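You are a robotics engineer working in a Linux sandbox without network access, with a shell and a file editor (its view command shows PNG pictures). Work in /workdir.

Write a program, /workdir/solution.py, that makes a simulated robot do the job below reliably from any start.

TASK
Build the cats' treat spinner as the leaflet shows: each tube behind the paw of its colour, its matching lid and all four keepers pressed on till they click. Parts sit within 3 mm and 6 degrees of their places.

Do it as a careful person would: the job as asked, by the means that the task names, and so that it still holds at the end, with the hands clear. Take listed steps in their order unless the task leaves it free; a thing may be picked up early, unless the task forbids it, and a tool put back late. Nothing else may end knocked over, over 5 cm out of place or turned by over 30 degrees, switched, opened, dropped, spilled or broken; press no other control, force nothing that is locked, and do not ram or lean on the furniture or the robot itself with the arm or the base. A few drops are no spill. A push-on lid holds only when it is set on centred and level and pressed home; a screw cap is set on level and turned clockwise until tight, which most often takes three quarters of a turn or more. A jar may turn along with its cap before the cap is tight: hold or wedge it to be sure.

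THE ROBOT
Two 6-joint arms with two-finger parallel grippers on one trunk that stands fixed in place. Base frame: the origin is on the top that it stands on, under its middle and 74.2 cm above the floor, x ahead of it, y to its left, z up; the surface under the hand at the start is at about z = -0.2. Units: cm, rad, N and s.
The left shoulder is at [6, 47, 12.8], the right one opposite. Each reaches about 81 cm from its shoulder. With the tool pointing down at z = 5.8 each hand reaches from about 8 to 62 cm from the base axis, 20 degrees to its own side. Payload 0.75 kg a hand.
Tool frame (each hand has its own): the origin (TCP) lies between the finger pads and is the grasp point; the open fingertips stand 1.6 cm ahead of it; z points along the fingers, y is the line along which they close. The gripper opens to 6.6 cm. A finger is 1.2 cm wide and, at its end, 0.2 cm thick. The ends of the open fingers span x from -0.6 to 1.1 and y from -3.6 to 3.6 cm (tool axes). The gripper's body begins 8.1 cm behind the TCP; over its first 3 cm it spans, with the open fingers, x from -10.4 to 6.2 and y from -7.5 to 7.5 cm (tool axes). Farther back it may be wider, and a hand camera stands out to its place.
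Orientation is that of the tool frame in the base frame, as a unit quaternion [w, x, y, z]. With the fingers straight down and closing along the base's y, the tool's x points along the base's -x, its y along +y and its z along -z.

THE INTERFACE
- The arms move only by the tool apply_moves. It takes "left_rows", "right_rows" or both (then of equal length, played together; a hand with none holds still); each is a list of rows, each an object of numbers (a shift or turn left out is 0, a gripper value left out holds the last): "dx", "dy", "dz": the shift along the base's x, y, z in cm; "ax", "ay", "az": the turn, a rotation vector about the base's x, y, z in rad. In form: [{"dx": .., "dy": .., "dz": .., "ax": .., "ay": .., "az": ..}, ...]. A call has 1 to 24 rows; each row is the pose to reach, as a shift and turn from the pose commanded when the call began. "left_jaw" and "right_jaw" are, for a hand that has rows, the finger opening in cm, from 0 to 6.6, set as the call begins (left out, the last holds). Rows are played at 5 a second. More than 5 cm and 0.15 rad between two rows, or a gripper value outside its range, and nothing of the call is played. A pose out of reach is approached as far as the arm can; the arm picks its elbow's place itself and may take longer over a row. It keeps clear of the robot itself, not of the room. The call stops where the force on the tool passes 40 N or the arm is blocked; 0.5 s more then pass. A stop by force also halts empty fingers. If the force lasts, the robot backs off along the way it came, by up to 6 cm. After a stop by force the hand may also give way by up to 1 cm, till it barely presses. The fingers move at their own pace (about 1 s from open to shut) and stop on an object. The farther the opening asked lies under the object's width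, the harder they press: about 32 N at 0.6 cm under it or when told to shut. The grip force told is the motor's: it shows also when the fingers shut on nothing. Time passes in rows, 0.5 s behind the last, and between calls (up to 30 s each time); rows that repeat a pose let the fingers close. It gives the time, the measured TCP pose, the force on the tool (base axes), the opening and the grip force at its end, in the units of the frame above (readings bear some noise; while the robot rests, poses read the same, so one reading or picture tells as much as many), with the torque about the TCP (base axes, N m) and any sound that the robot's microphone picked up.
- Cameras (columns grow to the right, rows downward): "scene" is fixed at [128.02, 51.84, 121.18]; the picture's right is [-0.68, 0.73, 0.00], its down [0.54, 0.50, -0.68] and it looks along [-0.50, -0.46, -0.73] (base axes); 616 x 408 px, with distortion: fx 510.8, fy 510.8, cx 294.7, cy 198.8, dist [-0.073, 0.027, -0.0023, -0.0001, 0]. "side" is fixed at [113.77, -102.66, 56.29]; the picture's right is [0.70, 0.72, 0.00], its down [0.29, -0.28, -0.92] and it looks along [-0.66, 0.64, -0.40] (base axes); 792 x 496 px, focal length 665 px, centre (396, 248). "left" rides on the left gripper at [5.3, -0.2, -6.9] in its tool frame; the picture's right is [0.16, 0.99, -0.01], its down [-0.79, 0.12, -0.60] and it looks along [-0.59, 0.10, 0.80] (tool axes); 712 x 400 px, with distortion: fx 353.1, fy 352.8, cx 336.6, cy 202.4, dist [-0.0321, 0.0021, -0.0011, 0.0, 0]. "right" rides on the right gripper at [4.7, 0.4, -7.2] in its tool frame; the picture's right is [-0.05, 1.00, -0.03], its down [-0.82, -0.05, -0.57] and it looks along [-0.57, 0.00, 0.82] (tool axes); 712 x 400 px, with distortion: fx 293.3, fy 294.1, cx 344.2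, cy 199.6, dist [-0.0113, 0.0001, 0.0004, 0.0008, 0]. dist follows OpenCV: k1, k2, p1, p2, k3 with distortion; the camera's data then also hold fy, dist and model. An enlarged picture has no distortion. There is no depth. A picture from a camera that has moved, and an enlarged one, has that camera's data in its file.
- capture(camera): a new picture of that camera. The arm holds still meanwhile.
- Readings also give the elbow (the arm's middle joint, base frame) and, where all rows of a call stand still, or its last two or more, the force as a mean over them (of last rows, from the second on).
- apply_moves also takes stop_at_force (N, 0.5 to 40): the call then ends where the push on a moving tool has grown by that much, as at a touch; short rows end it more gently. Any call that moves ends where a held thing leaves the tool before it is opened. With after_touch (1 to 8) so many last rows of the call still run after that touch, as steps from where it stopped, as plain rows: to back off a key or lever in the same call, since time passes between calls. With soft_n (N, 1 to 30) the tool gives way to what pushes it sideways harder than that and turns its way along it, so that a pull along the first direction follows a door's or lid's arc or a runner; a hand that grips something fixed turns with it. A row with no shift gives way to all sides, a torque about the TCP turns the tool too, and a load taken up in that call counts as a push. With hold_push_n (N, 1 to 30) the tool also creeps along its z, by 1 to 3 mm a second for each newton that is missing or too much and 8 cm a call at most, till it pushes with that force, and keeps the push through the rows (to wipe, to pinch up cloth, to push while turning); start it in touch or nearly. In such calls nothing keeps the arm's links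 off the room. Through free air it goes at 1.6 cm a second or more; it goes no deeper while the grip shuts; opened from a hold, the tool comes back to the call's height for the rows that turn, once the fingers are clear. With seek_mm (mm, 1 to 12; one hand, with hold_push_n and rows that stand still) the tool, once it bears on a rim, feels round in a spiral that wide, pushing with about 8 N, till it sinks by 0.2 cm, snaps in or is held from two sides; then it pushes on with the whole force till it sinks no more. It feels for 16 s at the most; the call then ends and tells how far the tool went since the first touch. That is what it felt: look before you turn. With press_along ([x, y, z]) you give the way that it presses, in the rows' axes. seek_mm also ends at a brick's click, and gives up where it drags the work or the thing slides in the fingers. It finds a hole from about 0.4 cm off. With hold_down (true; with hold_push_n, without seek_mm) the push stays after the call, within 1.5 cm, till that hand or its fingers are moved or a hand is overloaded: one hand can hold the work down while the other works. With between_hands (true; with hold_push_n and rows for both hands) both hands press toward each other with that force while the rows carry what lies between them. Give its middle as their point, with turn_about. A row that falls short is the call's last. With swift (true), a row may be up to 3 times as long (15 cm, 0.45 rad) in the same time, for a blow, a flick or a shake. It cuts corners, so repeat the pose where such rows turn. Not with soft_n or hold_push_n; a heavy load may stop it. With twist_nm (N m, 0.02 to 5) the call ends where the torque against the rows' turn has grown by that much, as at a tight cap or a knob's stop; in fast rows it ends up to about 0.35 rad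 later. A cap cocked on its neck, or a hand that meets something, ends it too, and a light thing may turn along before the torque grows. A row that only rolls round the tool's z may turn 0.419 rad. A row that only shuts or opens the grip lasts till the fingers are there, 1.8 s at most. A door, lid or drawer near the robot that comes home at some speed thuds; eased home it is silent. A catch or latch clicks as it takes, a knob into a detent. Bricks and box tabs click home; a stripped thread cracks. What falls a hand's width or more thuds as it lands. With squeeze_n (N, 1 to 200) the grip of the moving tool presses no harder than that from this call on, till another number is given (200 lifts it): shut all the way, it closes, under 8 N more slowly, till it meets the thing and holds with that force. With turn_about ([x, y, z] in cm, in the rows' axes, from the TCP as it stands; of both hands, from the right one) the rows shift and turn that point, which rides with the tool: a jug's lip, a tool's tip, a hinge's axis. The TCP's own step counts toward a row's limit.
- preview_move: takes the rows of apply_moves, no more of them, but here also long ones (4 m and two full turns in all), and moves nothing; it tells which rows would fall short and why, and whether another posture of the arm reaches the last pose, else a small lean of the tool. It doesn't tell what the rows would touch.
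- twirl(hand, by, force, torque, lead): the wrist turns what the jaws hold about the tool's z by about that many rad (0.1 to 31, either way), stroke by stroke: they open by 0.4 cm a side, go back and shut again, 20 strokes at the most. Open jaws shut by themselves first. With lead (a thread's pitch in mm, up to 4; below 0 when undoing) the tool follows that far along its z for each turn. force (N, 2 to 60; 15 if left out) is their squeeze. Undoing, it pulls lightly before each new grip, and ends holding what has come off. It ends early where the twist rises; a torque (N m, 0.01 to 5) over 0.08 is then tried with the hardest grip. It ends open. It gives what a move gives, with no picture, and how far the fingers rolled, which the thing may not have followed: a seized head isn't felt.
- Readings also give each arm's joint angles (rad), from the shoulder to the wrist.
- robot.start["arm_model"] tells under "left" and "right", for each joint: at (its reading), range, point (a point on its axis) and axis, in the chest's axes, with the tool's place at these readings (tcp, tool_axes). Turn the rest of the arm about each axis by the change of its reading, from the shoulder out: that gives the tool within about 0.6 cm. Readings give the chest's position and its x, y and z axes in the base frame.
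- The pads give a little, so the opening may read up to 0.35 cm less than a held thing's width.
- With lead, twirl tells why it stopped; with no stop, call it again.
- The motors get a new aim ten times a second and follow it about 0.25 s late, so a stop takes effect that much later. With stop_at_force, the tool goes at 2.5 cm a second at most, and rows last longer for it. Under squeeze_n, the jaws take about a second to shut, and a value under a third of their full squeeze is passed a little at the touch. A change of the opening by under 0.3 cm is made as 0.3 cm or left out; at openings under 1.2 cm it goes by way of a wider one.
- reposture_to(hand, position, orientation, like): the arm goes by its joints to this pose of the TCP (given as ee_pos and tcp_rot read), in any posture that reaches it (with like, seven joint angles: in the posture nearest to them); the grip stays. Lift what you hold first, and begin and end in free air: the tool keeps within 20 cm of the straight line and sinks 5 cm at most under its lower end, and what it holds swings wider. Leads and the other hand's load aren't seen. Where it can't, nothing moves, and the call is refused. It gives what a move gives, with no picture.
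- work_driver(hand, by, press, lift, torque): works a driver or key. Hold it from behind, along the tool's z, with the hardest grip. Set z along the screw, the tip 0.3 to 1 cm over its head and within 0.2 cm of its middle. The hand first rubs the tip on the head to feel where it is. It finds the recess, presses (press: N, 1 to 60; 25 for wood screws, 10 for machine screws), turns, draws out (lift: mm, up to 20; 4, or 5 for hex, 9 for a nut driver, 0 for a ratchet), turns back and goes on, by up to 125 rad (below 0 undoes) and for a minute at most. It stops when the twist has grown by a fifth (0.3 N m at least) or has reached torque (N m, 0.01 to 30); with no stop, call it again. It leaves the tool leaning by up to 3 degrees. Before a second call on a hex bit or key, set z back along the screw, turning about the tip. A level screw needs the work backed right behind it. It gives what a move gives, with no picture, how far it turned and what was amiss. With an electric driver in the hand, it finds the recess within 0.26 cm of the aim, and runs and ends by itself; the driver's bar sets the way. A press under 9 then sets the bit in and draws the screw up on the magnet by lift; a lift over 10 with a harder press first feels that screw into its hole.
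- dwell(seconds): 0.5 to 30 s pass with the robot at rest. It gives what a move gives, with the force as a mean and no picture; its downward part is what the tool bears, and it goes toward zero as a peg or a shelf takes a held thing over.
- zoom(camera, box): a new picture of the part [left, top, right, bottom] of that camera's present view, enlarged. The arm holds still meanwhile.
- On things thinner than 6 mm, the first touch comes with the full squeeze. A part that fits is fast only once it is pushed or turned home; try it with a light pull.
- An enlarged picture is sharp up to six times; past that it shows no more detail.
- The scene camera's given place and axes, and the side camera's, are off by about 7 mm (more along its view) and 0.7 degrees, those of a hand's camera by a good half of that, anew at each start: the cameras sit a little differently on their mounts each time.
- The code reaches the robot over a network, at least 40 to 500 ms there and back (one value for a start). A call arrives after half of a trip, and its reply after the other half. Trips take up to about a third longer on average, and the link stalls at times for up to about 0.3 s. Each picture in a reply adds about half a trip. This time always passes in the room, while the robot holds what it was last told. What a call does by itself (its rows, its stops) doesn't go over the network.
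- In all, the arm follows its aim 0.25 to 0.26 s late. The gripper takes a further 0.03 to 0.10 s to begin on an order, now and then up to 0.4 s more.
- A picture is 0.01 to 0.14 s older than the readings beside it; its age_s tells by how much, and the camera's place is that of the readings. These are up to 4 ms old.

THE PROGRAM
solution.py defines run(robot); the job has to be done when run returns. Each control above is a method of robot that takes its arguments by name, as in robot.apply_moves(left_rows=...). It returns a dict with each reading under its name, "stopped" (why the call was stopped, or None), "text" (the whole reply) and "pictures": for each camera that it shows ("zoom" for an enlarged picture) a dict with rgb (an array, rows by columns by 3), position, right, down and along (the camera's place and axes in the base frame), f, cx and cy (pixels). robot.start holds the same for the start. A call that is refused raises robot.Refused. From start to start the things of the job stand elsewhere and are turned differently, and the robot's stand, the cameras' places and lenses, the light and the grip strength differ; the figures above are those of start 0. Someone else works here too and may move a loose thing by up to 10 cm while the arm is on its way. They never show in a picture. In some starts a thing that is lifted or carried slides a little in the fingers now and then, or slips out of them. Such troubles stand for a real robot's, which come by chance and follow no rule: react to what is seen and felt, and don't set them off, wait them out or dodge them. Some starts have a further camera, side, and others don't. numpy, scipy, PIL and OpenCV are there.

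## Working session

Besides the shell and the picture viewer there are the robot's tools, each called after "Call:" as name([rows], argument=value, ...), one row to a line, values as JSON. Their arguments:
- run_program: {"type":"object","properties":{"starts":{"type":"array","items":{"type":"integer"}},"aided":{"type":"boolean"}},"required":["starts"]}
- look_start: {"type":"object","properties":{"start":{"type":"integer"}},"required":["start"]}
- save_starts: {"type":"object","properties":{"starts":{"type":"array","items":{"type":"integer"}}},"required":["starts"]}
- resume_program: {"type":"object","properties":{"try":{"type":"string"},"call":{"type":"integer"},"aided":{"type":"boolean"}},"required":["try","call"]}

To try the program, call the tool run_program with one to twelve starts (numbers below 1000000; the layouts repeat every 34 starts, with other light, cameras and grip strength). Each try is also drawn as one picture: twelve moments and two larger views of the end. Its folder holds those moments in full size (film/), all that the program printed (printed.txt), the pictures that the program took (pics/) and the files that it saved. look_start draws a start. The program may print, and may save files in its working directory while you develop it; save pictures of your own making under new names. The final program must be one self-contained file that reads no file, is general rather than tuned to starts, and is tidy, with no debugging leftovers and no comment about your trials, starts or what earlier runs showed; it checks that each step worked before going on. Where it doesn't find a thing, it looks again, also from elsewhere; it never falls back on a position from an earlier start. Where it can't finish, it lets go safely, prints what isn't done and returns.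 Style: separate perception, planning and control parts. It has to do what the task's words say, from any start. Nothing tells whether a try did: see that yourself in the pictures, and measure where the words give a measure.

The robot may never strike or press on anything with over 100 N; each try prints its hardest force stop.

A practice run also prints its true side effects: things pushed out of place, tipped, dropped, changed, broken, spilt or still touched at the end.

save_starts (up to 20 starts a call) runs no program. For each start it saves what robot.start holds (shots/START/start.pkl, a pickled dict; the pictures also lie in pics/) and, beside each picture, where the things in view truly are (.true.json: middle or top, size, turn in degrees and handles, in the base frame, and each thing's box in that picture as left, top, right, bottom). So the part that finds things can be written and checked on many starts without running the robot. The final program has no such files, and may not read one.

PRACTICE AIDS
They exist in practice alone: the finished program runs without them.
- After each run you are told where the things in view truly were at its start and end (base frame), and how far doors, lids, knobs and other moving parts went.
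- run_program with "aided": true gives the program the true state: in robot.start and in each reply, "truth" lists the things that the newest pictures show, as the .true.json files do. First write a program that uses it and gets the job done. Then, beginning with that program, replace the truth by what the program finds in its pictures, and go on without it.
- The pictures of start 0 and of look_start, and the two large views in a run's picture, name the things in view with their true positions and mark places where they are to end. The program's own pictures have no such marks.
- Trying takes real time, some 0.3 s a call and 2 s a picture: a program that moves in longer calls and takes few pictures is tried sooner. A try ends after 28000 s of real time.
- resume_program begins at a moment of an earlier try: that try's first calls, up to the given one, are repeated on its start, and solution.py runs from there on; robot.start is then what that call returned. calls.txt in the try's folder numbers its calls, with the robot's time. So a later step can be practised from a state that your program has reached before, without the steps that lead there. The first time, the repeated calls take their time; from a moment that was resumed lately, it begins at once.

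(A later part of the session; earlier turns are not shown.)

```bash
cd /workdir; cat src/30_vision* src/35_robot*
```

```text
# ======================================================================================
# Perception: pictures, edges, searching and fitting
# ======================================================================================

def hue_saturation_value(rgb):
    """Bright light makes warm colours paler and yellower; the hue is corrected for that."""
    hsv = cv2.cvtColor(np.asarray(rgb, np.float32).reshape(1, -1, 3) / 255, cv2.COLOR_RGB2HSV)
    hue, saturation, value = np.moveaxis(hsv.reshape(np.shape(rgb)), -1, 0)
    return hue + 20 * (saturation - 1), saturation, value


def burnt_out(rgb):
    return ramp(rgb.min(axis=-1), 222, 242)


def tone_match(rgb, tone):
    """How well colours fit a tone, from 0 to 1."""
    hue, saturation, value = hue_saturation_value(rgb)
    glare = ramp(value, 0.88, 0.99)
    if tone == "any":
        return np.ones_like(hue)
    if tone == "dim":
        return ramp(value, 0.85, 0.6)
    if tone == "dark":
        return ramp(saturation * value, 0.22, 0.12) * ramp(value, 0.85, 0.65)
    if tone == "pale":
        return ramp(saturation, 0.45, 0.25) * ramp(value, 0.15, 0.3)
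    low, high, least = HUES[tone]
    high, least = high + 12 * glare, least - 0.15 * glare
    outside = np.abs(wrap(hue - (low + high) / 2, 360)) - (high - low) / 2
    return np.maximum(ramp(outside, 6, 0) * ramp(saturation, least - 0.15, least), burnt_out(rgb))


class View:
    """A picture without distortion, its camera's frame and the robot's bodies that block it."""

    def __init__(self, picture, frame, blinds):
        self.frame, self.blinds = frame, blinds
        self.focal = np.array([picture["f"], picture.get("fy", picture["f"])])
        self.middle = np.array([picture["cx"], picture["cy"]]) - 0.5
        self.rgb = cv2.GaussianBlur(picture["rgb"].astype(np.float32), (0, 0), 0.9)
        self.extent = np.array(self.rgb.shape[1::-1])
        light = np.log(self.rgb + 50)
        self.slopes = [cv2.Scharr(light, -1, 1 - k, k, scale=1 / 32) for k in (0, 1)]
        self.grain = float(np.median(length(self.slopes[0][::3, ::3])))
        self.maps = {}
        DEV.tag(self)

    @property
    def world(self):
        return self.frame.world

    def project(self, points):
        seen = carry(inverse(self.world), points)
        depth = seen[..., 2]
        return self.middle + self.focal * seen[..., :2] / np.maximum(depth, 0.5)[..., None], depth

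    def shows(self, points, border=3):
        pixels, depth = self.project(points)
        inside = np.all((pixels > border) & (pixels < self.extent - 1 - border), axis=-1)
        return inside & (depth > 2)

    def colours(self, points):
        return sample(self.rgb, self.project(points)[0][None])[0]

    def strength(self, across, along):
        """From the colour slopes across and along a line, how much of an edge it is (0 to 1)."""
        edge = np.maximum(length(across) - 1.5 * length(along), 0) ** 2
        return edge / (edge + (0.01 + 2 * self.grain) ** 2)

    def edge_map(self, direction, reach):
        """Where there is an edge with this normal, in twelfths of pi, within reach pixels."""
        if direction not in self.maps:
            c, s = np.float32([np.cos(direction * np.pi / 12), np.sin(direction * np.pi / 12)])
            dx, dy = self.slopes
            self.maps[direction] = self.strength(c * dx + s * dy, c * dy - s * dx)
        if (direction, reach) not in self.maps:
            disc = cv2.getStructuringElement(cv2.MORPH_ELLIPSE, (reach | 1, reach | 1))
            spread = cv2.GaussianBlur(cv2.dilate(self.maps[direction], disc), (0, 0), 0.4 * reach)
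            self.maps[direction, reach] = spread - 0.5 * cv2.blur(spread, (8 * reach + 9,) * 2)
        return self.maps[direction, reach]

    def tone_map(self, tone):
        if tone not in self.maps:
            self.maps[tone] = (0.1 + 0.9 * tone_match(self.rgb, tone)).astype(np.float32)
        return self.maps[tone]


def sample(image, pixels):
    return cv2.remap(image, pixels.astype(np.float32), None, cv2.INTER_LINEAR,
                     borderMode=cv2.BORDER_REPLICATE)


class Trace:
    """The pieces of a body's edges that a view should show, and what it shows near them."""

    def __init__(self, view, body, screens, clip=True):
        self.view, self.body = view, body
        camera, world, pieces = view.world, body.world, body.shape.pieces
        points = carry(world, body.size * pieces[:, :3])
        along, first, second = (pieces[:, k:k + 3] @ world[:3, :3].T for k in (3, 6, 9))
        radius, size = body.size * pieces[:, 12], body.size * pieces[:, 13]
        to_eye = camera[:3, 3] - points
        square = to_eye - along * dots(to_eye, along)[:, None]
        facing = np.array([dots(first, unit(square)), dots(second, unit(square))])
        crease = facing.min(axis=0) > 0
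        side = np.cross(along, unit(square))
        side *= np.where(dots(side, first + second) < 0, -1, 1)[:, None]
        near = np.minimum(radius / length(square), 0.9)[:, None]
        graze = side * np.sqrt(1 - near ** 2) + unit(square) * near
        points = points + radius[:, None] * np.where(crease[:, None], unit(first + second), graze)
        keep = np.where(crease, (radius < 0.12) & (facing.min(axis=0) > 0.12),
                        facing.max(axis=0) > 0.05) & (length(square) > 0.25 * length(to_eye))
        if clip:
            keep &= view.shows(points)
        for screen in [*screens, *view.blinds]:
            if keep.any():
                keep[keep] = ~screen.hides(points[keep], camera[:3, 3])
        self.index = np.flatnonzero(keep)
        self.points, self.crease, self.side = points[keep], crease[keep], side[keep]
        self.tones = pieces[keep, 15].astype(int)
        self.pixels, depth = view.project(self.points)
        run = view.project(self.points + 0.01 * along[keep])[0] - self.pixels
        out = view.project(self.points + 0.01 * self.side)[0] - self.pixels
        self.along = unit(run)
        self.normal = self.along[:, ::-1] * (1, -1)
        self.normal *= np.where(dots(self.normal, out) < 0, -1, 1)[:, None]
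        self.span = 100 * length(run) * size[keep]
        self.zoom = view.focal[0] / depth
        self.weight = pieces[keep, 14] * np.where(self.crease, 0.6, 1) * ramp(self.span, 0, 2)
        self.sheen = 0.15 * radius[keep] * self.zoom
        self.noise = np.hypot(0.5, self.zoom * (0.015 + 0.5 * self.crease * radius[keep]))
        slope = np.c_[self.normal * view.focal, -dots(self.normal, self.pixels - view.middle)]
        self.slope = slope @ camera[:3, :3].T / depth[:, None]

    def __len__(self):
        return len(self.points)

    def jacobian(self, frame):
        """How the pieces move across their edges, in pixels, as the frame is nudged."""
        sign = (frame in self.body.lineage()) - (frame in self.view.frame.lineage())
        sized = frame is (self.body.gauge or self.body)
        if not sign and not sized:
            return np.zeros((len(self), 7))
        axes = frame.world[:3, :3]
        return np.c_[sign * self.slope @ axes,
                     sign * np.cross(self.points - frame.place, self.slope) @ axes,
                     sized * dots(self.points - self.body.place, self.slope)]

    def scan(self, reach):
        """Finds the edges across each piece: their strengths and offsets, pixel by pixel."""
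        view, steps = self.view, np.arange(-reach - 3, reach + 4)
        lines = self.pixels[:, None] + steps[:, None] * self.normal[:, None]
        stride = (np.clip(self.span, 3, 16)[:, None] * self.along)[:, None]
        taps = [lines + share * stride for share in (-0.4, -0.2, 0, 0.2, 0.4)]
        dx, dy = (np.mean([sample(slope, tap) for tap in taps], axis=0) for slope in view.slopes)
        nx, ny = self.normal.T[:, :, None, None]
        height = length(nx * dx + ny * dy)
        before, here, after = height[:, 2:-4], height[:, 3:-3], height[:, 4:-2]
        peak = (here > before) & (here >= after)
        vertex = 0.5 * (before - after) / np.minimum(before + after - 2 * here, -1e-9)
        self.offsets = steps[3:-3] + np.where(peak, vertex, 0)
        strongest = cv2.dilate(height, np.ones((1, 7)))[:, 3:-3]
        strength = view.strength(nx * dx + ny * dy, nx * dy - ny * dx)[:, 3:-3]
        self.peaks = peak * strength * ramp(here / (strongest + 1e-9), 0.15, 0.6)
        colours = sample(view.rgb, lines - (self.sheen[:, None] * self.normal)[:, None])
        for tone in np.unique(self.tones):
            rows = self.tones == tone
            match = tone_match(colours[rows], TONES[tone])
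            self.peaks[rows] *= 0.1 + 0.9 * match[:, :-6]
        self.reach = reach
        return self

    def support(self):
        """For each piece, how well an edge of the picture lies on it (0 to 1)."""
        return np.max(self.peaks * np.exp(-(self.offsets / (3 * self.noise[:, None])) ** 2), axis=1)

    def telling(self):
        """The pieces' weights, but for those where the picture is burnt out on both sides."""
        flanks = sample(self.view.rgb, self.pixels + np.multiply.outer((-3, 3), self.normal))
        return self.weight * (1 - 0.9 * burnt_out(flanks).min(axis=0))


def trace_all(views, bodies, screens):
    traces = (Trace(view, body, screens) for view in views for body in bodies)
    return [trace for trace in traces if len(trace)]


def support(views, body, screens):
    """The share of a body's visible edges that the views bear out, and their summed weight."""
    traces = [trace.scan(6) for trace in trace_all(views, [body], screens)]
    seen = sum(trace.telling().sum() for trace in traces)
    return sum(trace.telling() @ trace.support() for trace in traces) / max(seen, 1e-6), seen


def align(views, bodies, screens, frame, tries=1500):
    """Searches at random, within what is believed of a frame, for where its edges match."""
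    traces = [trace for trace in trace_all(views, bodies, screens) if trace.jacobian(frame).any()]
    if not traces:
        return
    root, start = np.linalg.cholesky(frame.cov), frame.offset()
    jacobian = np.vstack([trace.jacobian(frame) for trace in traces])
    spread = length(jacobian @ root)
    reach = int(np.clip(3.5 * spread.max(), 6, 150))
    peaks = np.vstack([trace.scan(reach).peaks for trace in traces])
    weight = np.concatenate([trace.weight for trace in traces])
    groups = np.repeat(np.arange(len(traces)), [len(trace) for trace in traces])
    chosen = slice(None, None, 1 + len(peaks) // 500)
    peaks, weight, groups, jacobian, spread = (
        values[chosen] for values in (peaks, weight, groups, jacobian, spread))
    weight *= min(1, 60 / weight.sum())
    random = np.random.default_rng(0)
    swarm = np.r_[[np.linalg.solve(root, start)], 1.2 * random.standard_normal((2 * tries, 7))]
    rows = np.arange(len(peaks)) * peaks.shape[1]
    for heat in (0.35, 0.25, 0.17, 0.11, 0.07, 0.04):
        merit = np.zeros(peaks.shape, np.float32)
        for group in np.unique(groups):
            blur = max(1.2, 0.8 * heat * np.median(spread[groups == group]))
            near = gaussian_filter1d(peaks[groups == group], blur, mode="constant") * 2.5 * blur
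            merit[groups == group] = np.log(0.2 + np.minimum(near, 1))
        moves = ((swarm @ root.T - start) @ jacobian.T + reach + 0.5).astype(int)
        scores = merit.ravel()[rows + np.clip(moves, 0, 2 * reach)] @ weight
        best = swarm[np.argsort(0.5 * dots(swarm, swarm) - scores)[:tries // 40]]
        brood = np.repeat(best, 40, axis=0)
        scatter = heat * random.uniform(0.2, 1.5, (len(brood), 1))
        swarm = np.r_[best, brood + scatter * random.standard_normal(brood.shape)]
    frame.nudge(root @ best[0] - start)


def refine(views, bodies, screens, frames, widths=(4.0, 2.0, 1.2)):
    """Adjusts the frames together, by robust least squares, so that the edges meet."""
    prior = np.zeros((7 * len(frames),) * 2)
    for k, frame in enumerate(frames):
        prior[7 * k:7 * k + 7, 7 * k:7 * k + 7] = np.linalg.inv(frame.cov)
    stiffness = prior
    for width in widths:
        traces = [trace.scan(int(4 * width + 2)) for trace in trace_all(views, bodies, screens)]
        if not traces:
            break
        jacobian = np.vstack([np.hstack([t.jacobian(frame) for frame in frames]) for t in traces])
        peaks, offsets, noise, weight = (
            np.concatenate([getattr(trace, name) for trace in traces])
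            for name in ("peaks", "offsets", "noise", "weight"))
        start = np.concatenate([frame.offset() for frame in frames])
        step, rows = np.zeros(len(start)), np.arange(len(peaks))
        for narrowing in (1.3, 1.0, 0.8, 0.7):
            miss = (offsets - (jacobian @ step)[:, None]) / (width * narrowing * noise[:, None])
            pull = peaks / (1 + 0.5 * miss ** 2) ** 2
            best = pull.argmax(axis=1)
            weighted = jacobian.T * (0.3 * weight * pull[rows, best] / noise ** 2)
            stiffness = prior + weighted @ jacobian
            step = np.linalg.solve(stiffness, weighted @ offsets[rows, best] - prior @ start)
        for frame, part in zip(frames, step.reshape(-1, 7)):
            frame.nudge(part)
    cov = np.linalg.inv(stiffness)
    for k, frame in enumerate(frames):
        frame.fitted_cov = cov[7 * k:7 * k + 7, 7 * k:7 * k + 7]


def sweep(views, body, poses, reach, step, count):
    """Slides a body in each of the poses over a level square; gives the best (score, pose)."""
    cells = 2 * int(reach / step) + 1
    level = body.parent.world[:3, :3]
    across = step * level[:, :2]
    corner = -(cells // 2) * across.sum(axis=1)
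    flags = cv2.INTER_NEAREST | cv2.WARP_INVERSE_MAP
    scores = np.zeros((len(poses), cells, cells), np.float32)
    for score, local in zip(scores, poses):
        body.local, total = local, 1e-6
        for view in views:
            trace, camera = Trace(view, body, [body], clip=False), view.world
            lens = np.c_[np.r_[np.diag(view.focal), [[0, 0]]], np.r_[view.middle, 1]]
            lens = lens @ camera[:3, :3].T
            slack = max(2, round(1.2 * step * view.focal[0] / view.project(body.place)[1]))
            directions = np.round(heading(trace.normal.T) * 12 / np.pi).astype(int) % 12
            for k in range(0, len(trace), 1 + len(trace) // 70):
                on_edge = trace.points[k] + corner - camera[:3, 3]
                within = on_edge - trace.side[k] * (1.5 + 0.6 * slack) / trace.zoom[k]
                edge, tone = (
                    cv2.warpPerspective(image, lens @ np.c_[across, point], (cells, cells),
                                        flags=flags)
                    for image, point in ((view.edge_map(directions[k], slack), on_edge),
                                         (view.tone_map(TONES[trace.tones[k]]), within)))
                score += trace.weight[k] * edge * tone
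                total += trace.weight[k]
        score /= total
    best = scores.max(axis=0)
    rows, columns = np.nonzero(best >= cv2.dilate(best, np.ones((5, 5))))
    found = []
    for k in np.argsort(-best[rows, columns])[:count]:
        row, column = rows[k], columns[k]
        shift = step * np.array([column - cells // 2, row - cells // 2, 0])
        found.append((best[row, column], shifted(poses[scores[:, row, column].argmax()], shift)))
    return found
# ======================================================================================
# Perception: the robot's cameras and hands
# ======================================================================================

def camera_pose(picture):
    axes = np.c_[picture["right"], picture["down"], picture["along"]]
    return pose(picture["position"], Rotation.from_matrix(axes).as_matrix())


class Camera(Frame):
    def __init__(self, robot, name, parent=None):
        self.robot, self.name, self.data = robot, name, robot.start["pictures"][name]
        self.extent = np.array(self.data["rgb"].shape[1::-1], float)
        super().__init__(camera_pose(self.data), parent)

    def pixels(self, points):
        seen = carry(inverse(self.world), points)
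        rays = seen[:, :2] / np.maximum(seen[:, 2:], 1)
        rays *= 1 + self.data.get("dist", [0])[0] * np.minimum(dots(rays, rays), 0.6)[:, None]
        return self.data["f"] * rays + (self.data["cx"], self.data["cy"])

    def covers(self, points):
        return np.all(np.abs(self.pixels(points) - self.extent / 2) < self.extent / 2 - 15, axis=1)

    def view(self, points=None, blinds=()):
        """Takes a picture, enlarged as far as it still holds the points."""
        extent = self.extent
        box = np.r_[0, 0, extent]
        if points is not None:
            pixels = np.clip(self.pixels(points), 0, extent)
            low, high = pixels.min(axis=0), pixels.max(axis=0)
            half = extent / 2 * max(*(high - low) / extent, 1 / 6)
            middle = np.clip((low + high) / 2, half, extent - half)
            box = np.r_[middle - half, middle + half]
        reply = self.robot.zoom(camera=self.name, box=box.round(1).tolist())
        return View(reply["pictures"]["zoom"], self, blinds)


class PoseErrors:
    """Learns, as a Gaussian process over postures, how far a tool lies from its reading."""

    JOINT_OFFSETS = np.repeat((0.007, 0.04), 3)
    STAND_OFFSETS = np.repeat((1.0, 0.008), 3)
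    MOUNT_OFFSETS = np.repeat((0.2, 0.004), 3)
    SCALE_ERROR = 0.012
    DRIFT = np.diag([0.08] * 3 + [0.003] * 3) ** 2
    JITTER = np.diag([0.04] * 3 + [0.002] * 3) ** 2

    def __init__(self, side):
        self.side, self.seen, self.errors = side, np.zeros((0, 6)), np.zeros(0)
        self.bases, self.kernel = np.zeros((0, 19)), np.zeros((0, 0))
        self.inverse_kernel = self.kernel
        self.offsets, self.stand, self.mount, self.scale = np.zeros(6), pose(), pose(), 0.0

    def relate(self, joints):
        """The posture's basis, and its error's covariance with itself and with those seen."""
        tool = tool_pose(self.side, joints)
        place, axes = tool[:3, 3], tool[:3, :3]
        stand = np.eye(6)
        stand[:3, 3:] = np.cross(np.eye(3), place - WORK_CENTRE).T
        basis = np.c_[joint_rates(self.side, joints, place) * self.JOINT_OFFSETS,
                      stand * self.STAND_OFFSETS, np.kron(np.eye(2), axes) * self.MOUNT_OFFSETS,
                      np.r_[place - WORK_CENTRE, 0, 0, 0] * self.SCALE_ERROR]
        nearness = np.exp(-(length(self.seen - joints) / 0.4) ** 2)
        return (basis, basis @ basis.T + self.DRIFT + self.JITTER,
                basis @ self.bases.T + np.kron(nearness, self.DRIFT).reshape(6, -1))

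    def expect(self, joints):
        _, own, shared = self.relate(joints)
        gain = shared @ self.inverse_kernel
        return gain @ self.errors, own - gain @ shared.T

    def learn(self, joints, error, cov):
        basis, own, shared = self.relate(joints)
        self.seen, self.errors = np.r_[self.seen, [joints]], np.r_[self.errors, error]
        self.bases = np.r_[self.bases, basis]
        self.kernel = np.block([[self.kernel, shared.T], [shared, own + cov]])
        self.inverse_kernel = np.linalg.inv(self.kernel)
        amounts = self.inverse_kernel @ self.errors @ self.bases
        joint, stand, mount = amounts[:18].reshape(3, 6)
        self.offsets, self.scale = joint * self.JOINT_OFFSETS, amounts[18] * self.SCALE_ERROR
        self.stand = pose(WORK_CENTRE) @ from_twist(stand * self.STAND_OFFSETS) @ pose(-WORK_CENTRE)
        self.mount = from_twist(mount * self.MOUNT_OFFSETS)

    def tools(self, postures):
        """The true tool poses at many joint readings, by the steady part of the errors."""
        tools = self.stand @ tool_pose(self.side, postures + self.offsets) @ self.mount
        tools[..., :3, 3] += self.scale * (tools[..., :3, 3] - WORK_CENTRE)
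        return tools

    def postures(self, tools):
        """The joint readings for many true tool poses, by the steady part of the errors."""
        tools = inverse(self.stand) @ tools @ inverse(self.mount)
        tools[..., :3, 3] -= self.scale * (tools[..., :3, 3] - WORK_CENTRE)
        return solve_joints(self.side, tools) - self.offsets


class Hand:
    """What is known of one arm: its readings, its true pose and what it holds."""

    def __init__(self, robot, side):
        self.side, self.errors, self.tool, self.held = side, PoseErrors(side), Frame(), None
        self.grip = Frame(pose(PAD), self.tool)
        self.fingers = [Body("finger", finger_shape(sign), parent=self.tool, margin=0.1)
                        for sign in (1, -1)]
        self.links = {k: Body("link", shape) for k, shape in LINK_SHAPES.items()}
        self.read(robot.start)
        self.camera = Camera(robot, side, self.tool)
        self.camera.believe(inverse(self.reading) @ self.camera.local, 0.4, 0.006)
        self.palm = Body("palm", palm_shape(self.camera.local), parent=self.tool)

    @property
    def bodies(self):
        return [*self.fingers, self.palm, *self.links.values()]

    def read(self, reply):
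        place, rotation, self.width = (
            reply[f"{self.side}_{name}"] for name in ("ee_pos", "tcp_rot", "grip_width"))
        self.reading = pose(place, Rotation.from_quat(np.roll(rotation, -1)).as_matrix())
        self.joints = solve_joints(self.side, self.reading)
        for finger, sign in zip(self.fingers, (1, -1)):
            finger.local = pose(sign * self.width / 2 * Y)
        frames = link_poses(self.side, self.joints)
        for k, link in self.links.items():
            link.local = frames[k]
        self.predict()

    def predict(self):
        error, cov = self.errors.expect(self.joints)
        self.tool.believe(moved(self.reading, error), 0, 0)
        axes = np.kron(np.eye(2), self.tool.local[:3, :3])
        self.tool.cov[:6, :6] = axes.T @ cov @ axes

    def learn(self):
        """Takes the tool's pose, as just fitted to the pictures, into the model of errors."""
        axes = np.kron(np.eye(2), self.tool.local[:3, :3])
        self.errors.learn(self.joints, difference(self.reading, self.tool.local),
                          2 * axes @ self.tool.fitted_cov[:6, :6] @ axes.T)

    def frozen(self):
        """A copy that stays as the hand is now, so that its pose can be fitted later."""
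        twin = copy.copy(self)
        twin.tool, twin.camera, *twin.fingers = map(copy.copy, [self.tool, self.camera, *self.fingers])
        for frame in [twin.camera, *twin.fingers]:
            frame.parent = twin.tool
        return twin

    def sagged(self, depths):
        """The grip's poses if the held part has slid down by these depths."""
        return [shifted(self.grip.local, -depth * self.tool.world[2, :3]) for depth in depths]

    def joints_for(self, tool):
        """The joint readings at which the tool truly has this pose."""
        joints = self.errors.postures(tool)
        for _ in range(2):
            joints = nearest_joints(self.side, moved(tool, -self.errors.expect(joints)[0]))
        return joints

    def finger_view(self):
        """A picture by the hand's camera, with the fingers as they are now."""
        return self.camera.view(), [copy.copy(finger) for finger in self.fingers]

    def fit_camera(self, fingers):
        """Finds how the camera sits on its bracket, given the fingers in each of some views."""
        camera, trials, views = self.camera, [], list(fingers)
        for view in views:
            camera.local = camera.mean
            align([view], fingers[view], [], camera, 6000)
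            refine([view], fingers[view], [], [camera], (6.0, 3.0, 1.5))
            shares = [support([each], finger, [])[0] for each in views for finger in fingers[each]]
            trials.append((np.mean(shares), camera.local))
        share, camera.local = max(trials, key=lambda trial: trial[0])
        DEV.note('camera', self.side, np.array([t[0] for t in trials]), camera.offset()[:3])
        if share > 0.6:
            for view in views:
                refine([view], fingers[view], [], [camera], (3.0, 1.5))
                camera.mean, camera.cov = camera.local, camera.fitted_cov
            self.palm.shape = palm_shape(camera.local)
        return share > 0.6
```

```bash
cd /workdir; cat src/40_scene*
```

```text
# ======================================================================================
# Perception: the scene
# ======================================================================================

PLAIN = {"board": 0.6, "tray": 0.4}  # the merit of a thing that is plainly seen


class Trouble(Exception):
    """A step did not work out."""


def disc(centre, reach, heights=(0,)):
    return np.array([np.r_[centre[:2], z] + reach * turn(Z * k * np.pi / 6)[0]
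                     for k in range(12) for z in heights])


def spun(local, centre, span=360, step=10):
    """A pose, turned about the vertical in steps of degrees and put over a point."""
    return [pose((*centre[:2], 0), turn(Z * angle * DEG)) @ local
            for angle in np.arange(-span / 2, span / 2, step)]


class Scene:
    """Where everything is, as far as the pictures have shown it."""

    def __init__(self, robot):
        self.hands = {side: Hand(robot, side) for side in SHOULDERS}
        self.cameras = [Camera(robot, name) for name in ("scene", "side")
                        if name in robot.start["pictures"]]
        self.table = Frame()
        self.table.believe(pose(-0.4 * Z), 0.5 * Z, 0)
        for camera in self.cameras:
            camera.believe(camera.local, 0.8, 0.011)
        self.things, self.lost, self.board, self.trays, self.hues = [], [], None, {}, {}

    def of_kind(self, *kinds):
        return [thing for thing in self.things if thing.kind in kinds]

    @property
    def holder(self):
        return next((hand for hand in self.hands.values() if hand.held), None)

    @property
    def limbs(self):
        return [body for hand in self.hands.values() for body in hand.bodies]

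    @property
    def landmarks(self):
        """The things that stand still and whose shapes are known exactly."""
        return [thing for thing in self.of_kind("board", "tray", *RESTS)
                if self.table in thing.lineage()]

    @property
    def loose_parts(self):
        return [part for part in self.of_kind(*RESTS) if part.parent is self.table]

    def lose(self, part):
        """Takes a part off the list, and keeps in mind where it was last."""
        if self.holder and self.holder.held is part:
            self.holder.held = None
        part.attach(self.table, part.world)
        self.things.remove(part)
        self.lost.append(part)

    def far_views(self, points):
        return [camera.view(points, self.limbs) for camera in self.cameras]

    def floor(self, places):
        """How high over the table a part would lie at these places."""
        heights = np.zeros(np.shape(places)[:-1])
        for thing in self.of_kind("board", "tray"):
            over = np.all(np.abs(thing.own(places)[..., :2]) < thing.shape.high[:2], axis=-1)
            heights[over] = thing.size * (BOARD_TOP if thing is self.board else TRAY_FLOOR)
        return heights

    def shows_pins(self, tube):
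        pins = carry(tube.world, tube.size * PITCH / 2 * np.array([X, -X]))
        return all(upright.distance(pins).min() > 0.7 for upright in self.of_kind("upright"))

    def best_fit(self, views, body, frame, starts):
        """Fits a frame from many starts and keeps the best; the first has a slight lead."""
        trials = []
        for start in starts:
            frame.local = frame.mean = start
            align(views, [body], self.things, frame, 320)
            refine(views, [body], self.things, [frame], (2.5,))
            trials.append((support(views, body, self.things)[0] + 0.03 * (not trials), frame.local))
        frame.local = frame.mean = max(trials, key=lambda trial: trial[0])[1]

    def respin(self, views, tube):
        """Only its small pins show how a tube is turned, so every turn is tried."""
        belief, tube.cov = tube.cov, np.diag(np.r_[0, 0, 0, 0, 0, 0.03, 0] + 1e-12)
        self.best_fit(views, tube, tube,
                      [tube.local @ rest(0, Z, angle) for angle in (0, 30, -30, 60, -60, 90)])
        tube.cov = belief

    def agreement(self, views):
        """How well some views bear out all the landmarks that they should show."""
        shares, weights = np.transpose([support(views, body, self.things) for body in self.landmarks])
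        return (shares @ weights + 4) / (weights.sum() + 10)

    def look(self, hand, points, loose):
        """Fits the loose things, the hand and what it holds to new pictures of a place."""
        far, close = self.far_views(points), [hand.camera.view(blinds=self.limbs)]
        DEV.record(self, hand, far, close, loose)
        marks, held = self.landmarks, [hand.held] if hand.held else []
        frames = [*loose, hand.grip, hand.tool, *self.cameras]
        needed = [body for body in loose + held if body.kind != "tray"]

        def fit():
            for frame in loose:
                align(far, [b for b in marks if frame in b.lineage()], self.things, frame, 600)
            align(close, marks, self.things, hand.tool)
            align(far + close, held, self.things, hand.grip, 1000)
            refine(far + close, marks + held, self.things, frames, (5.0, 2.5))
            for body in needed:
                if body.kind == "tube" and self.shows_pins(body):
                    self.respin(far + close, body)
            refine(far + close, marks + held, self.things, frames, (1.2,))
            return np.array([support(far + close, body, self.things)[0] for body in needed]
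                            + [1.4 * self.agreement(close)])

        shares = fit()
        if np.any(shares < 0.72):
            narrow = [(frame, frame.local, frame.fitted_cov) for frame in frames + held]
            for body in held:
                self.best_fit(far + close, body, hand.grip, hand.sagged(np.arange(0, 4, 0.6)))
            for frame in [*loose, hand.grip, hand.tool]:
                frame.local, frame.cov = frame.mean, 12 * frame.cov
            wide = fit()
            if wide.sum() > shares.sum() + 0.1:
                DEV.note('  WIDE', shares, wide)
                shares = wide
            else:
                for frame, *kept in narrow:
                    frame.local, frame.fitted_cov = kept
        DEV.looked(self, hand, far + close, loose, shares[-1] / 1.4)
        for body, share in zip(needed, shares):
            if share < 0.33 and self.board not in body.lineage()[1:]:
                if body in self.loose_parts:
                    self.lose(body)
                raise Trouble(f"the {body.kind} is not seen where it should be")
        if shares[-1] > 0.62:
            hand.learn()


class Surveyor:
    """Finds the things of a scene as they are laid out."""

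    def __init__(self, scene):
        self.scene, self.views, self.glances = scene, [], []

    def merit(self, views, body):
        """How well the views and glances bear a body out; what is little seen counts for less."""
        share, seen = support(self.with_glances(views), body, self.scene.things + [body])
        return share * seen / (seen + 8)

    def fit(self, views, body, *spreads):
        views, screens = self.with_glances(views), self.scene.things + [body]
        body.believe(body.local, *spreads)
        align(views, [body], screens, body, 600)
        refine(views, [body], screens, [body])
        return body

    def with_glances(self, views):
        return views + [view for view in self.close_views if view not in views]

    def candidates(self, views, model, poses, reach, step, count, tipping=0.0, sizing=0.0):
        """Copies of a model, fitted where the views show something like it."""
        found = []
        for _, local in sweep(views, model, poses, reach, step, count):
            twist = min(0.2, 1.0 / length(model.shape.high[:2]))
            found.append(self.fit(views, model.twin(local), (step, step, tipping),
                                  (tipping, tipping, twist), sizing))
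        return found

    @property
    def close_views(self):
        return [view for _, view in self.glances]

    def is_free(self, body):
        """Whether a body has its place to itself; it may stand in a holder or a socket."""
        scene, skin = self.scene, body.skin()
        others = [thing for thing in scene.things if thing is not body]
        hollow = ("tray", "board") if lean(body.world) < 10 * DEG else ("tray",)
        depths = [-body.distance(thing.skin()).min() for thing in others]
        depths += [max(-thing.distance(skin).min(), 1.5 - length(thing.centre - body.centre))
                   for thing in others if thing.kind not in hollow]
        return max(depths) < 0.27 and skin[:, 2].min() > scene.table.place[2] - 0.4

    def adopt(self, views, candidates, least):
        """Adds the best of the candidates to the scene, if it is good enough."""
        merits = {body: self.merit(views, body) for body in candidates
                  if body not in self.scene.things and self.is_free(body)}
        best = max(merits, key=merits.get, default=None)
        DEV.note('adopt', candidates and candidates[0].kind, np.sort(list(merits.values()))[::-1][:3], best and best.place)
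        if best is None or merits[best] < least:
            return None
        self.scene.things.append(best)
        if best.shape.tone in WARM:
            self.sort_colours(views, best)
        return best

    def sort_colours(self, views, part):
        """Of two loose parts of a kind that have warm colours, the yellower is the yellow one."""
        colours = [sample(trace.view.rgb, (trace.pixels - 3 * trace.normal)[None])[0]
                   for trace in trace_all(views, [part], self.scene.things)]
        if colours:
            self.scene.hues[part] = np.median(hue_saturation_value(np.vstack(colours))[0])
        pair = [other for other in self.scene.loose_parts
                if other.kind == part.kind and other in self.scene.hues]
        shapes = sorted((other.shape for other in pair), key=lambda shape: WARM.index(shape.tone))
        for other, shape in zip(sorted(pair, key=self.scene.hues.get), shapes):
            DEV.note('hue', other.kind, other.shape.tone, shape.tone, self.scene.hues[other])
            other.shape = shape

    def adjust(self):
        """Makes the cameras, the table's height and the things agree with each other."""
        scene, bodies = self.scene, self.scene.landmarks
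        for body in bodies:
            if body.kind in RESTS:
                tipping = 0.06 if body.kind == "keeper" else 0.004
                body.believe(body.local, (3, 3, 0.06), (tipping, tipping, 0.1))
            else:
                body.believe(body.local, (3, 3, 0.02), 0.1 * Z, 0.03)
        refine(self.views + self.close_views, bodies, scene.things,
               [scene.table, *scene.cameras, *bodies, *(hand.tool for hand, _ in self.glances)])

    def aim_camera(self, view, board, sightings):
        """Turns a camera so that the board falls on the likeliest of its sightings of it."""
        camera, trials = view.frame, []
        given, cov = camera.mean, camera.cov
        for sighting in [board, *sightings]:
            swing = np.cross(*unit(np.array([sighting.centre, board.centre]) - given[:3, 3]))
            camera.believe(moved(given, np.r_[0, 0, 0, swing]), 0.5, 0.004)
            camera.cov[2, 2] = 9
            align([view], [board], [board], camera)
            refine([view], [board], [board], [camera])
            trials.append((self.merit([view], board) - 30 * length(swing) ** 2, camera.local))
        merit, camera.local = max(trials, key=lambda trial: trial[0])
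        camera.mean, camera.cov = given, cov
        return merit

    def find_board(self, middle):
        """Seeks the board in each fixed camera, then brings the cameras into line on it."""
        scene, sightings, merits = self.scene, [], {}
        for view in scene.far_views(disc(middle, 38)):
            sightings.append([])
            for size in (0.96, 1.04):
                model = Body("board", board_shape(), parent=scene.table, size=size)
                poses = spun(rest(0), middle, step=5)
                sightings[-1] += self.candidates([view], model, poses, 30, 0.6, 3, sizing=0.03)
            merits |= {trial: self.merit([view], trial) for trial in sightings[-1]}
        board = max(merits, key=merits.get)
        if merits[board] < 0.35:
            return False
        self.views = scene.far_views(disc(board.place, 22))
        agreement = lambda body: sum(map(self.aim_camera, self.views, [body] * 2, sightings))
        scene.board = max([board, board.twin(board.local @ rest(0, Z, 180))], key=agreement)
        agreement(scene.board)
        scene.things.append(scene.board)
        self.adjust()
        return True

    def find_tray(self, side):
        scene, found = self.scene, []
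        middle = scene.board.place + 4 * X + 32 * np.sign(SHOULDERS[side]) * Y
        views = scene.far_views(disc(middle, 32))
        holders = side == "right"
        for size in [scene.board.size] if holders else np.linspace(0.91, 1.08, 7):
            model = Body("tray", tray_shape(holders), parent=scene.table, size=size)
            poses = spun(rest(0), middle, 360 if holders else 90, 3)
            found += self.candidates(views, model, poses, 20, 0.6, 6 if holders else 2, sizing=0.01)
        scene.trays[side] = self.adopt(views, found, 0.1)
        if not scene.trays[side]:
            raise Trouble(f"the {side} tray is not to be seen")
        return scene.trays[side]

    def find_bystander(self, kind, shape, middle, reach, least):
        """Seeks round a place for a big thing that the arms have to keep clear of."""
        views = self.scene.far_views(disc(middle, reach + 14, (0, shape.high[2])))
        model, poses = Body(kind, shape, parent=self.scene.table), spun(rest(0), middle, 80, 4)
        self.adopt(views, self.candidates(views, model, poses, reach, 1.0, 6, sizing=0.03), least)

    def lacking(self, sides=tuple(KIT)):
        """A model for each part of the kit that the scene does not hold."""
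        scene = self.scene
        return [model for side in sides for kind, shape, number in KIT[side]
                for model in [Body(kind, shape, parent=scene.table, gauge=scene.board)]
                * (number - sum(part.shape.tone == shape.tone for part in scene.of_kind(kind)))]

    def find_standing(self, side, views, least):
        """Seeks the lacking parts as they are laid out: standing on their tray."""
        tray, lacking, found = self.scene.trays[side], self.lacking([side]), {}
        for model in lacking:
            if model not in found:
                poses = model.resting(RESTS[model.kind][0], (*tray.place[:2], tray.size * TRAY_FLOOR), 15)
                found[model] = self.candidates(
                    views, model, poses, 16, 0.25, 4 if side == "left" else 18,
                    tipping=0.06 if model.kind == "keeper" else 0.01)
            self.adopt(views, found[model], least)

    def tray_views(self, side):
        place = self.scene.trays[side].place
        return self.scene.far_views(np.r_[disc(place, 17), disc(place, 14, (14.5,))])

    def find_rest(self):
        """Finds what the fixed cameras show round the board."""
        for side in KIT:
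            self.find_tray(side)
            views = self.tray_views(side)
            self.views += views
            self.adjust()
            self.find_standing(side, views, 0.3)
            self.adjust()
        board, tray = self.scene.board, self.scene.trays["right"]
        self.find_bystander("leaflet", leaflet_shape(), board.place - 20 * X, 28, 0.1)
        self.find_bystander("basket", basket_shape(), tray.place - (20, 32, 0), 14, 0.22)

    def glance(self, hand):
        """Adds what a hand's camera shows from where it is."""
        twin = hand.frozen()
        view = twin.camera.view(blinds=twin.fingers)
        for tries in (5000, 1500):
            align([view], self.scene.landmarks, self.scene.things, twin.tool, tries)
        refine([view], self.scene.landmarks, self.scene.things, [twin.tool])
        self.glances.append((twin, view))

    def complete(self):
        """Checks and sharpens the survey with the glances, and fixes the cameras' poses."""
        scene = self.scene
        DEV.record(self)
        self.adjust()
        for part in scene.of_kind(*RESTS):
            share, seen = support(self.close_views, part, scene.things)
            if self.merit(self.views, part) < 0.4 or (share < 0.4 and seen > 10):
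                DEV.note('WEED', part.kind, part.place, share, seen)
                scene.things.remove(part)
        for side in KIT:
            if self.lacking([side]):
                self.find_standing(side, self.tray_views(side), 0.38)
        self.adjust()
        DEV.drawn(scene, self.views + self.close_views, 'survey')
        for camera in scene.cameras:
            camera.believe(camera.local, 0.05, 0.0004)
        for hand, view in self.glances:
            DEV.note('glance', hand.side, scene.agreement([view]), hand.tool.offset()[:6] * [1, 1, 1, 57, 57, 57])
            if scene.agreement([view]) > 0.45:
                hand.learn()
        paws = self.read_paws()
        self.views, self.glances = [], []
        return paws

    def read_paws(self):
        """The paws' colours along the board, told apart by how much redder than green they are."""
        board, redness = self.scene.board, np.zeros(3)
        spots = np.array(list(itertools.product(*[np.linspace(-1.2, 1.2, 9)] * 2, [BOARD_TOP])))
        stickers = carry(board.world, board.size * np.array(
            [spots + ((k - 1) * PITCH, PAW_ROW, 0) for k in range(3)]))
        for view in self.views + self.close_views:
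            points, eye = stickers.reshape(-1, 3), view.world[:3, 3]
            hidden = np.any([body.hides(points, eye) for body in self.scene.things], axis=0)
            if view in self.close_views:
                hidden |= np.any([body.hides(points, eye) for body in view.blinds], axis=0)
            shown = (view.shows(points) & ~hidden).reshape(3, -1)
            tint = (view.colours(points) @ (1, -1, 0)).reshape(3, -1)
            redness += np.sum(shown * (tint - np.median(tint[shown] if shown.any() else 0)), axis=1)
        DEV.note('paws', redness)
        return [("teal", "yellow", "orange")[rank] for rank in redness.argsort().argsort()]


class Searcher(Surveyor):
    """Finds things again that have been moved, dropped or shifted in the fingers."""

    def views_of(self, thing):
        """Pictures that show the thing: earlier ones if there are, else new ones."""
        scene = self.scene
        views = {view.frame: view for view in self.views if view.shows(thing.skin()).mean() > 0.9}
        if len(views) == len(scene.cameras):
            return list(views.values())
        self.views += scene.far_views(np.r_[disc(thing.place, 19), disc(thing.place, 12, (16,))])
        return self.views[-len(scene.cameras):]

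    def follow_base(self, base):
        """Brings the board or a tray up to date, however far it has been pushed."""
        scene, views = self.scene, self.views_of(base)
        if self.merit(views, self.fit(views, base, (0.3, 0.3, 0), 0.03 * Z)) > PLAIN[base.kind]:
            return
        views, k = scene.far_views(disc(base.place, 30)), scene.things.index(base)
        scene.things.remove(base)
        poses = spun(rest(base.local[2, 3]), base.place, step=4)
        found = self.candidates(views, base.twin(base.local), poses, 14, 0.6, 6)
        best = max([base, *found], key=lambda body: self.merit(views, body) + 0.04 * (body is base))
        DEV.note('follow', base.kind, difference(base.local, best.local), self.merit(views, best))
        base.local = best.local
        scene.things.insert(k, base)

    def check(self):
        """Looks at everything again, and gives up the parts that are no longer where they were."""
        scene, self.views, self.glances = self.scene, [], []
        for base in scene.of_kind("board", "tray"):
            self.follow_base(base)
        for part in [thing for thing in scene.landmarks if thing.kind in RESTS]:
            views = self.views_of(part)
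            if part.parent is scene.table:
                self.fit(views, part, (0.3, 0.3, 0.05), (0.03, 0.03, 0.1))
                share, seen = support(views, part, scene.things)
                gone = (share * seen + 6) / (seen + 6) < 0.5
            else:
                seated = part.local
                self.fit(views, part, 0.15, 0.03)
                shares, seen = np.transpose([support([view], part, scene.things) for view in views])
                DEV.note('  seated', part.kind, shares, seen, part.offset()[:6] * [1, 1, 1, 57, 57, 57])
                part.local, gone = seated, shares.max() < 0.33 and seen.sum() > 30
            if gone:
                DEV.note('GONE', part.kind, part.place, self.merit(views, part))
                scene.lose(part)

    def find_held(self, hand):
        """Seeks the pose of a part that has slid or swung between the fingers."""
        scene, part, start = self.scene, hand.held, hand.grip.local
        views = [*scene.far_views(disc(part.centre, 9, part.centre[2] + np.array([-8, 8]))),
                 hand.camera.view(blinds=scene.limbs)]
        swings = [rest(0, Y, angle) for angle in sorted(range(-80, 81, 16), key=abs)]
        hand.grip.believe(start, (0.6, 0.1, 0.6), 0.12)
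        scene.best_fit(views, part, hand.grip,
                       [grip @ swing for grip in hand.sagged((0, 1.5, 3)) for swing in swings])
        DEV.note('held', self.merit(views, part), to_twist(inverse(start) @ hand.grip.local))
        if self.merit(views, part) < 0.4:
            hand.grip.local = start

    def polish(self, views, body):
        """Fits copies from scattered starts, since the body may lean on something."""
        random, top = np.random.default_rng(0), self.merit(views, body)
        for _ in range(16):
            centre = pose(body.size * (body.shape.low + body.shape.high) / 2)
            step = from_twist(random.normal(0, np.repeat((0.4, 0.2), 3)))
            trial = self.fit(views, body.twin(body.local @ centre @ step @ inverse(centre)), 0.5, 0.15)
            if self.merit(views, trial) > top and self.is_free(trial):
                body, top = trial, self.merit(views, trial)
        return body

    def find_astray(self, model, middle, guesses):
        """Seeks a part round a place, however it lies; gives a merit, the part and its views."""
        scene = self.scene
        views = scene.far_views(disc(middle, 17, (0, 14)))
        found = [self.fit(views, model.twin(inverse(scene.table.world) @ guess), 0.3, 0.08)
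                 for guess in guesses]
        floors = np.unique(scene.floor([disc(middle, reach) for reach in (0, 7, 14)]))
        for floor, way in itertools.product(floors, RESTS[model.kind]):
            poses = model.resting(way, (*middle[:2], floor), 20 if model.kind in PRESSED else 10)
            for group in filter(None, (views, self.close_views[-1:])):
                found += self.candidates(group, model, poses, 15, 0.35, 3, tipping=0.1)
        found = sorted(filter(self.is_free, found), key=lambda body: -self.merit(views, body))
        found = [self.polish(views, body) for body in found[:3]]
        best = max(found, key=lambda body: self.merit(views, body), default=None)
        DEV.note('astray', np.array([self.merit(views, body) for body in found]))
        if best is None or self.merit(views, best) < 0.33:
            return 0.0, None, views
        centre = pose(best.size * (best.shape.low + best.shape.high) / 2)
        around = best.centre + 2.5 * (best.skin() - best.centre)
        views = scene.far_views(around) + [hand.camera.view(around, hand.fingers) for hand, _ in self.glances[-1:]]
        found = [self.fit(views, best.twin(best.local @ centre @ rest(0, X, angle) @ inverse(centre)), 0.15, 0.06)
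                 for angle in (0, 180)]
        best = max(found, key=lambda body: self.merit(views, body))
        DEV.note('FOUND', best.kind, best.place, lean(best.world) / DEG, np.array([self.merit(views, b) for b in found]), DEV.true(scene, best)); DEV.drawn(scene, views, 'astray', [best])
        return self.merit(views, best), best, views
```

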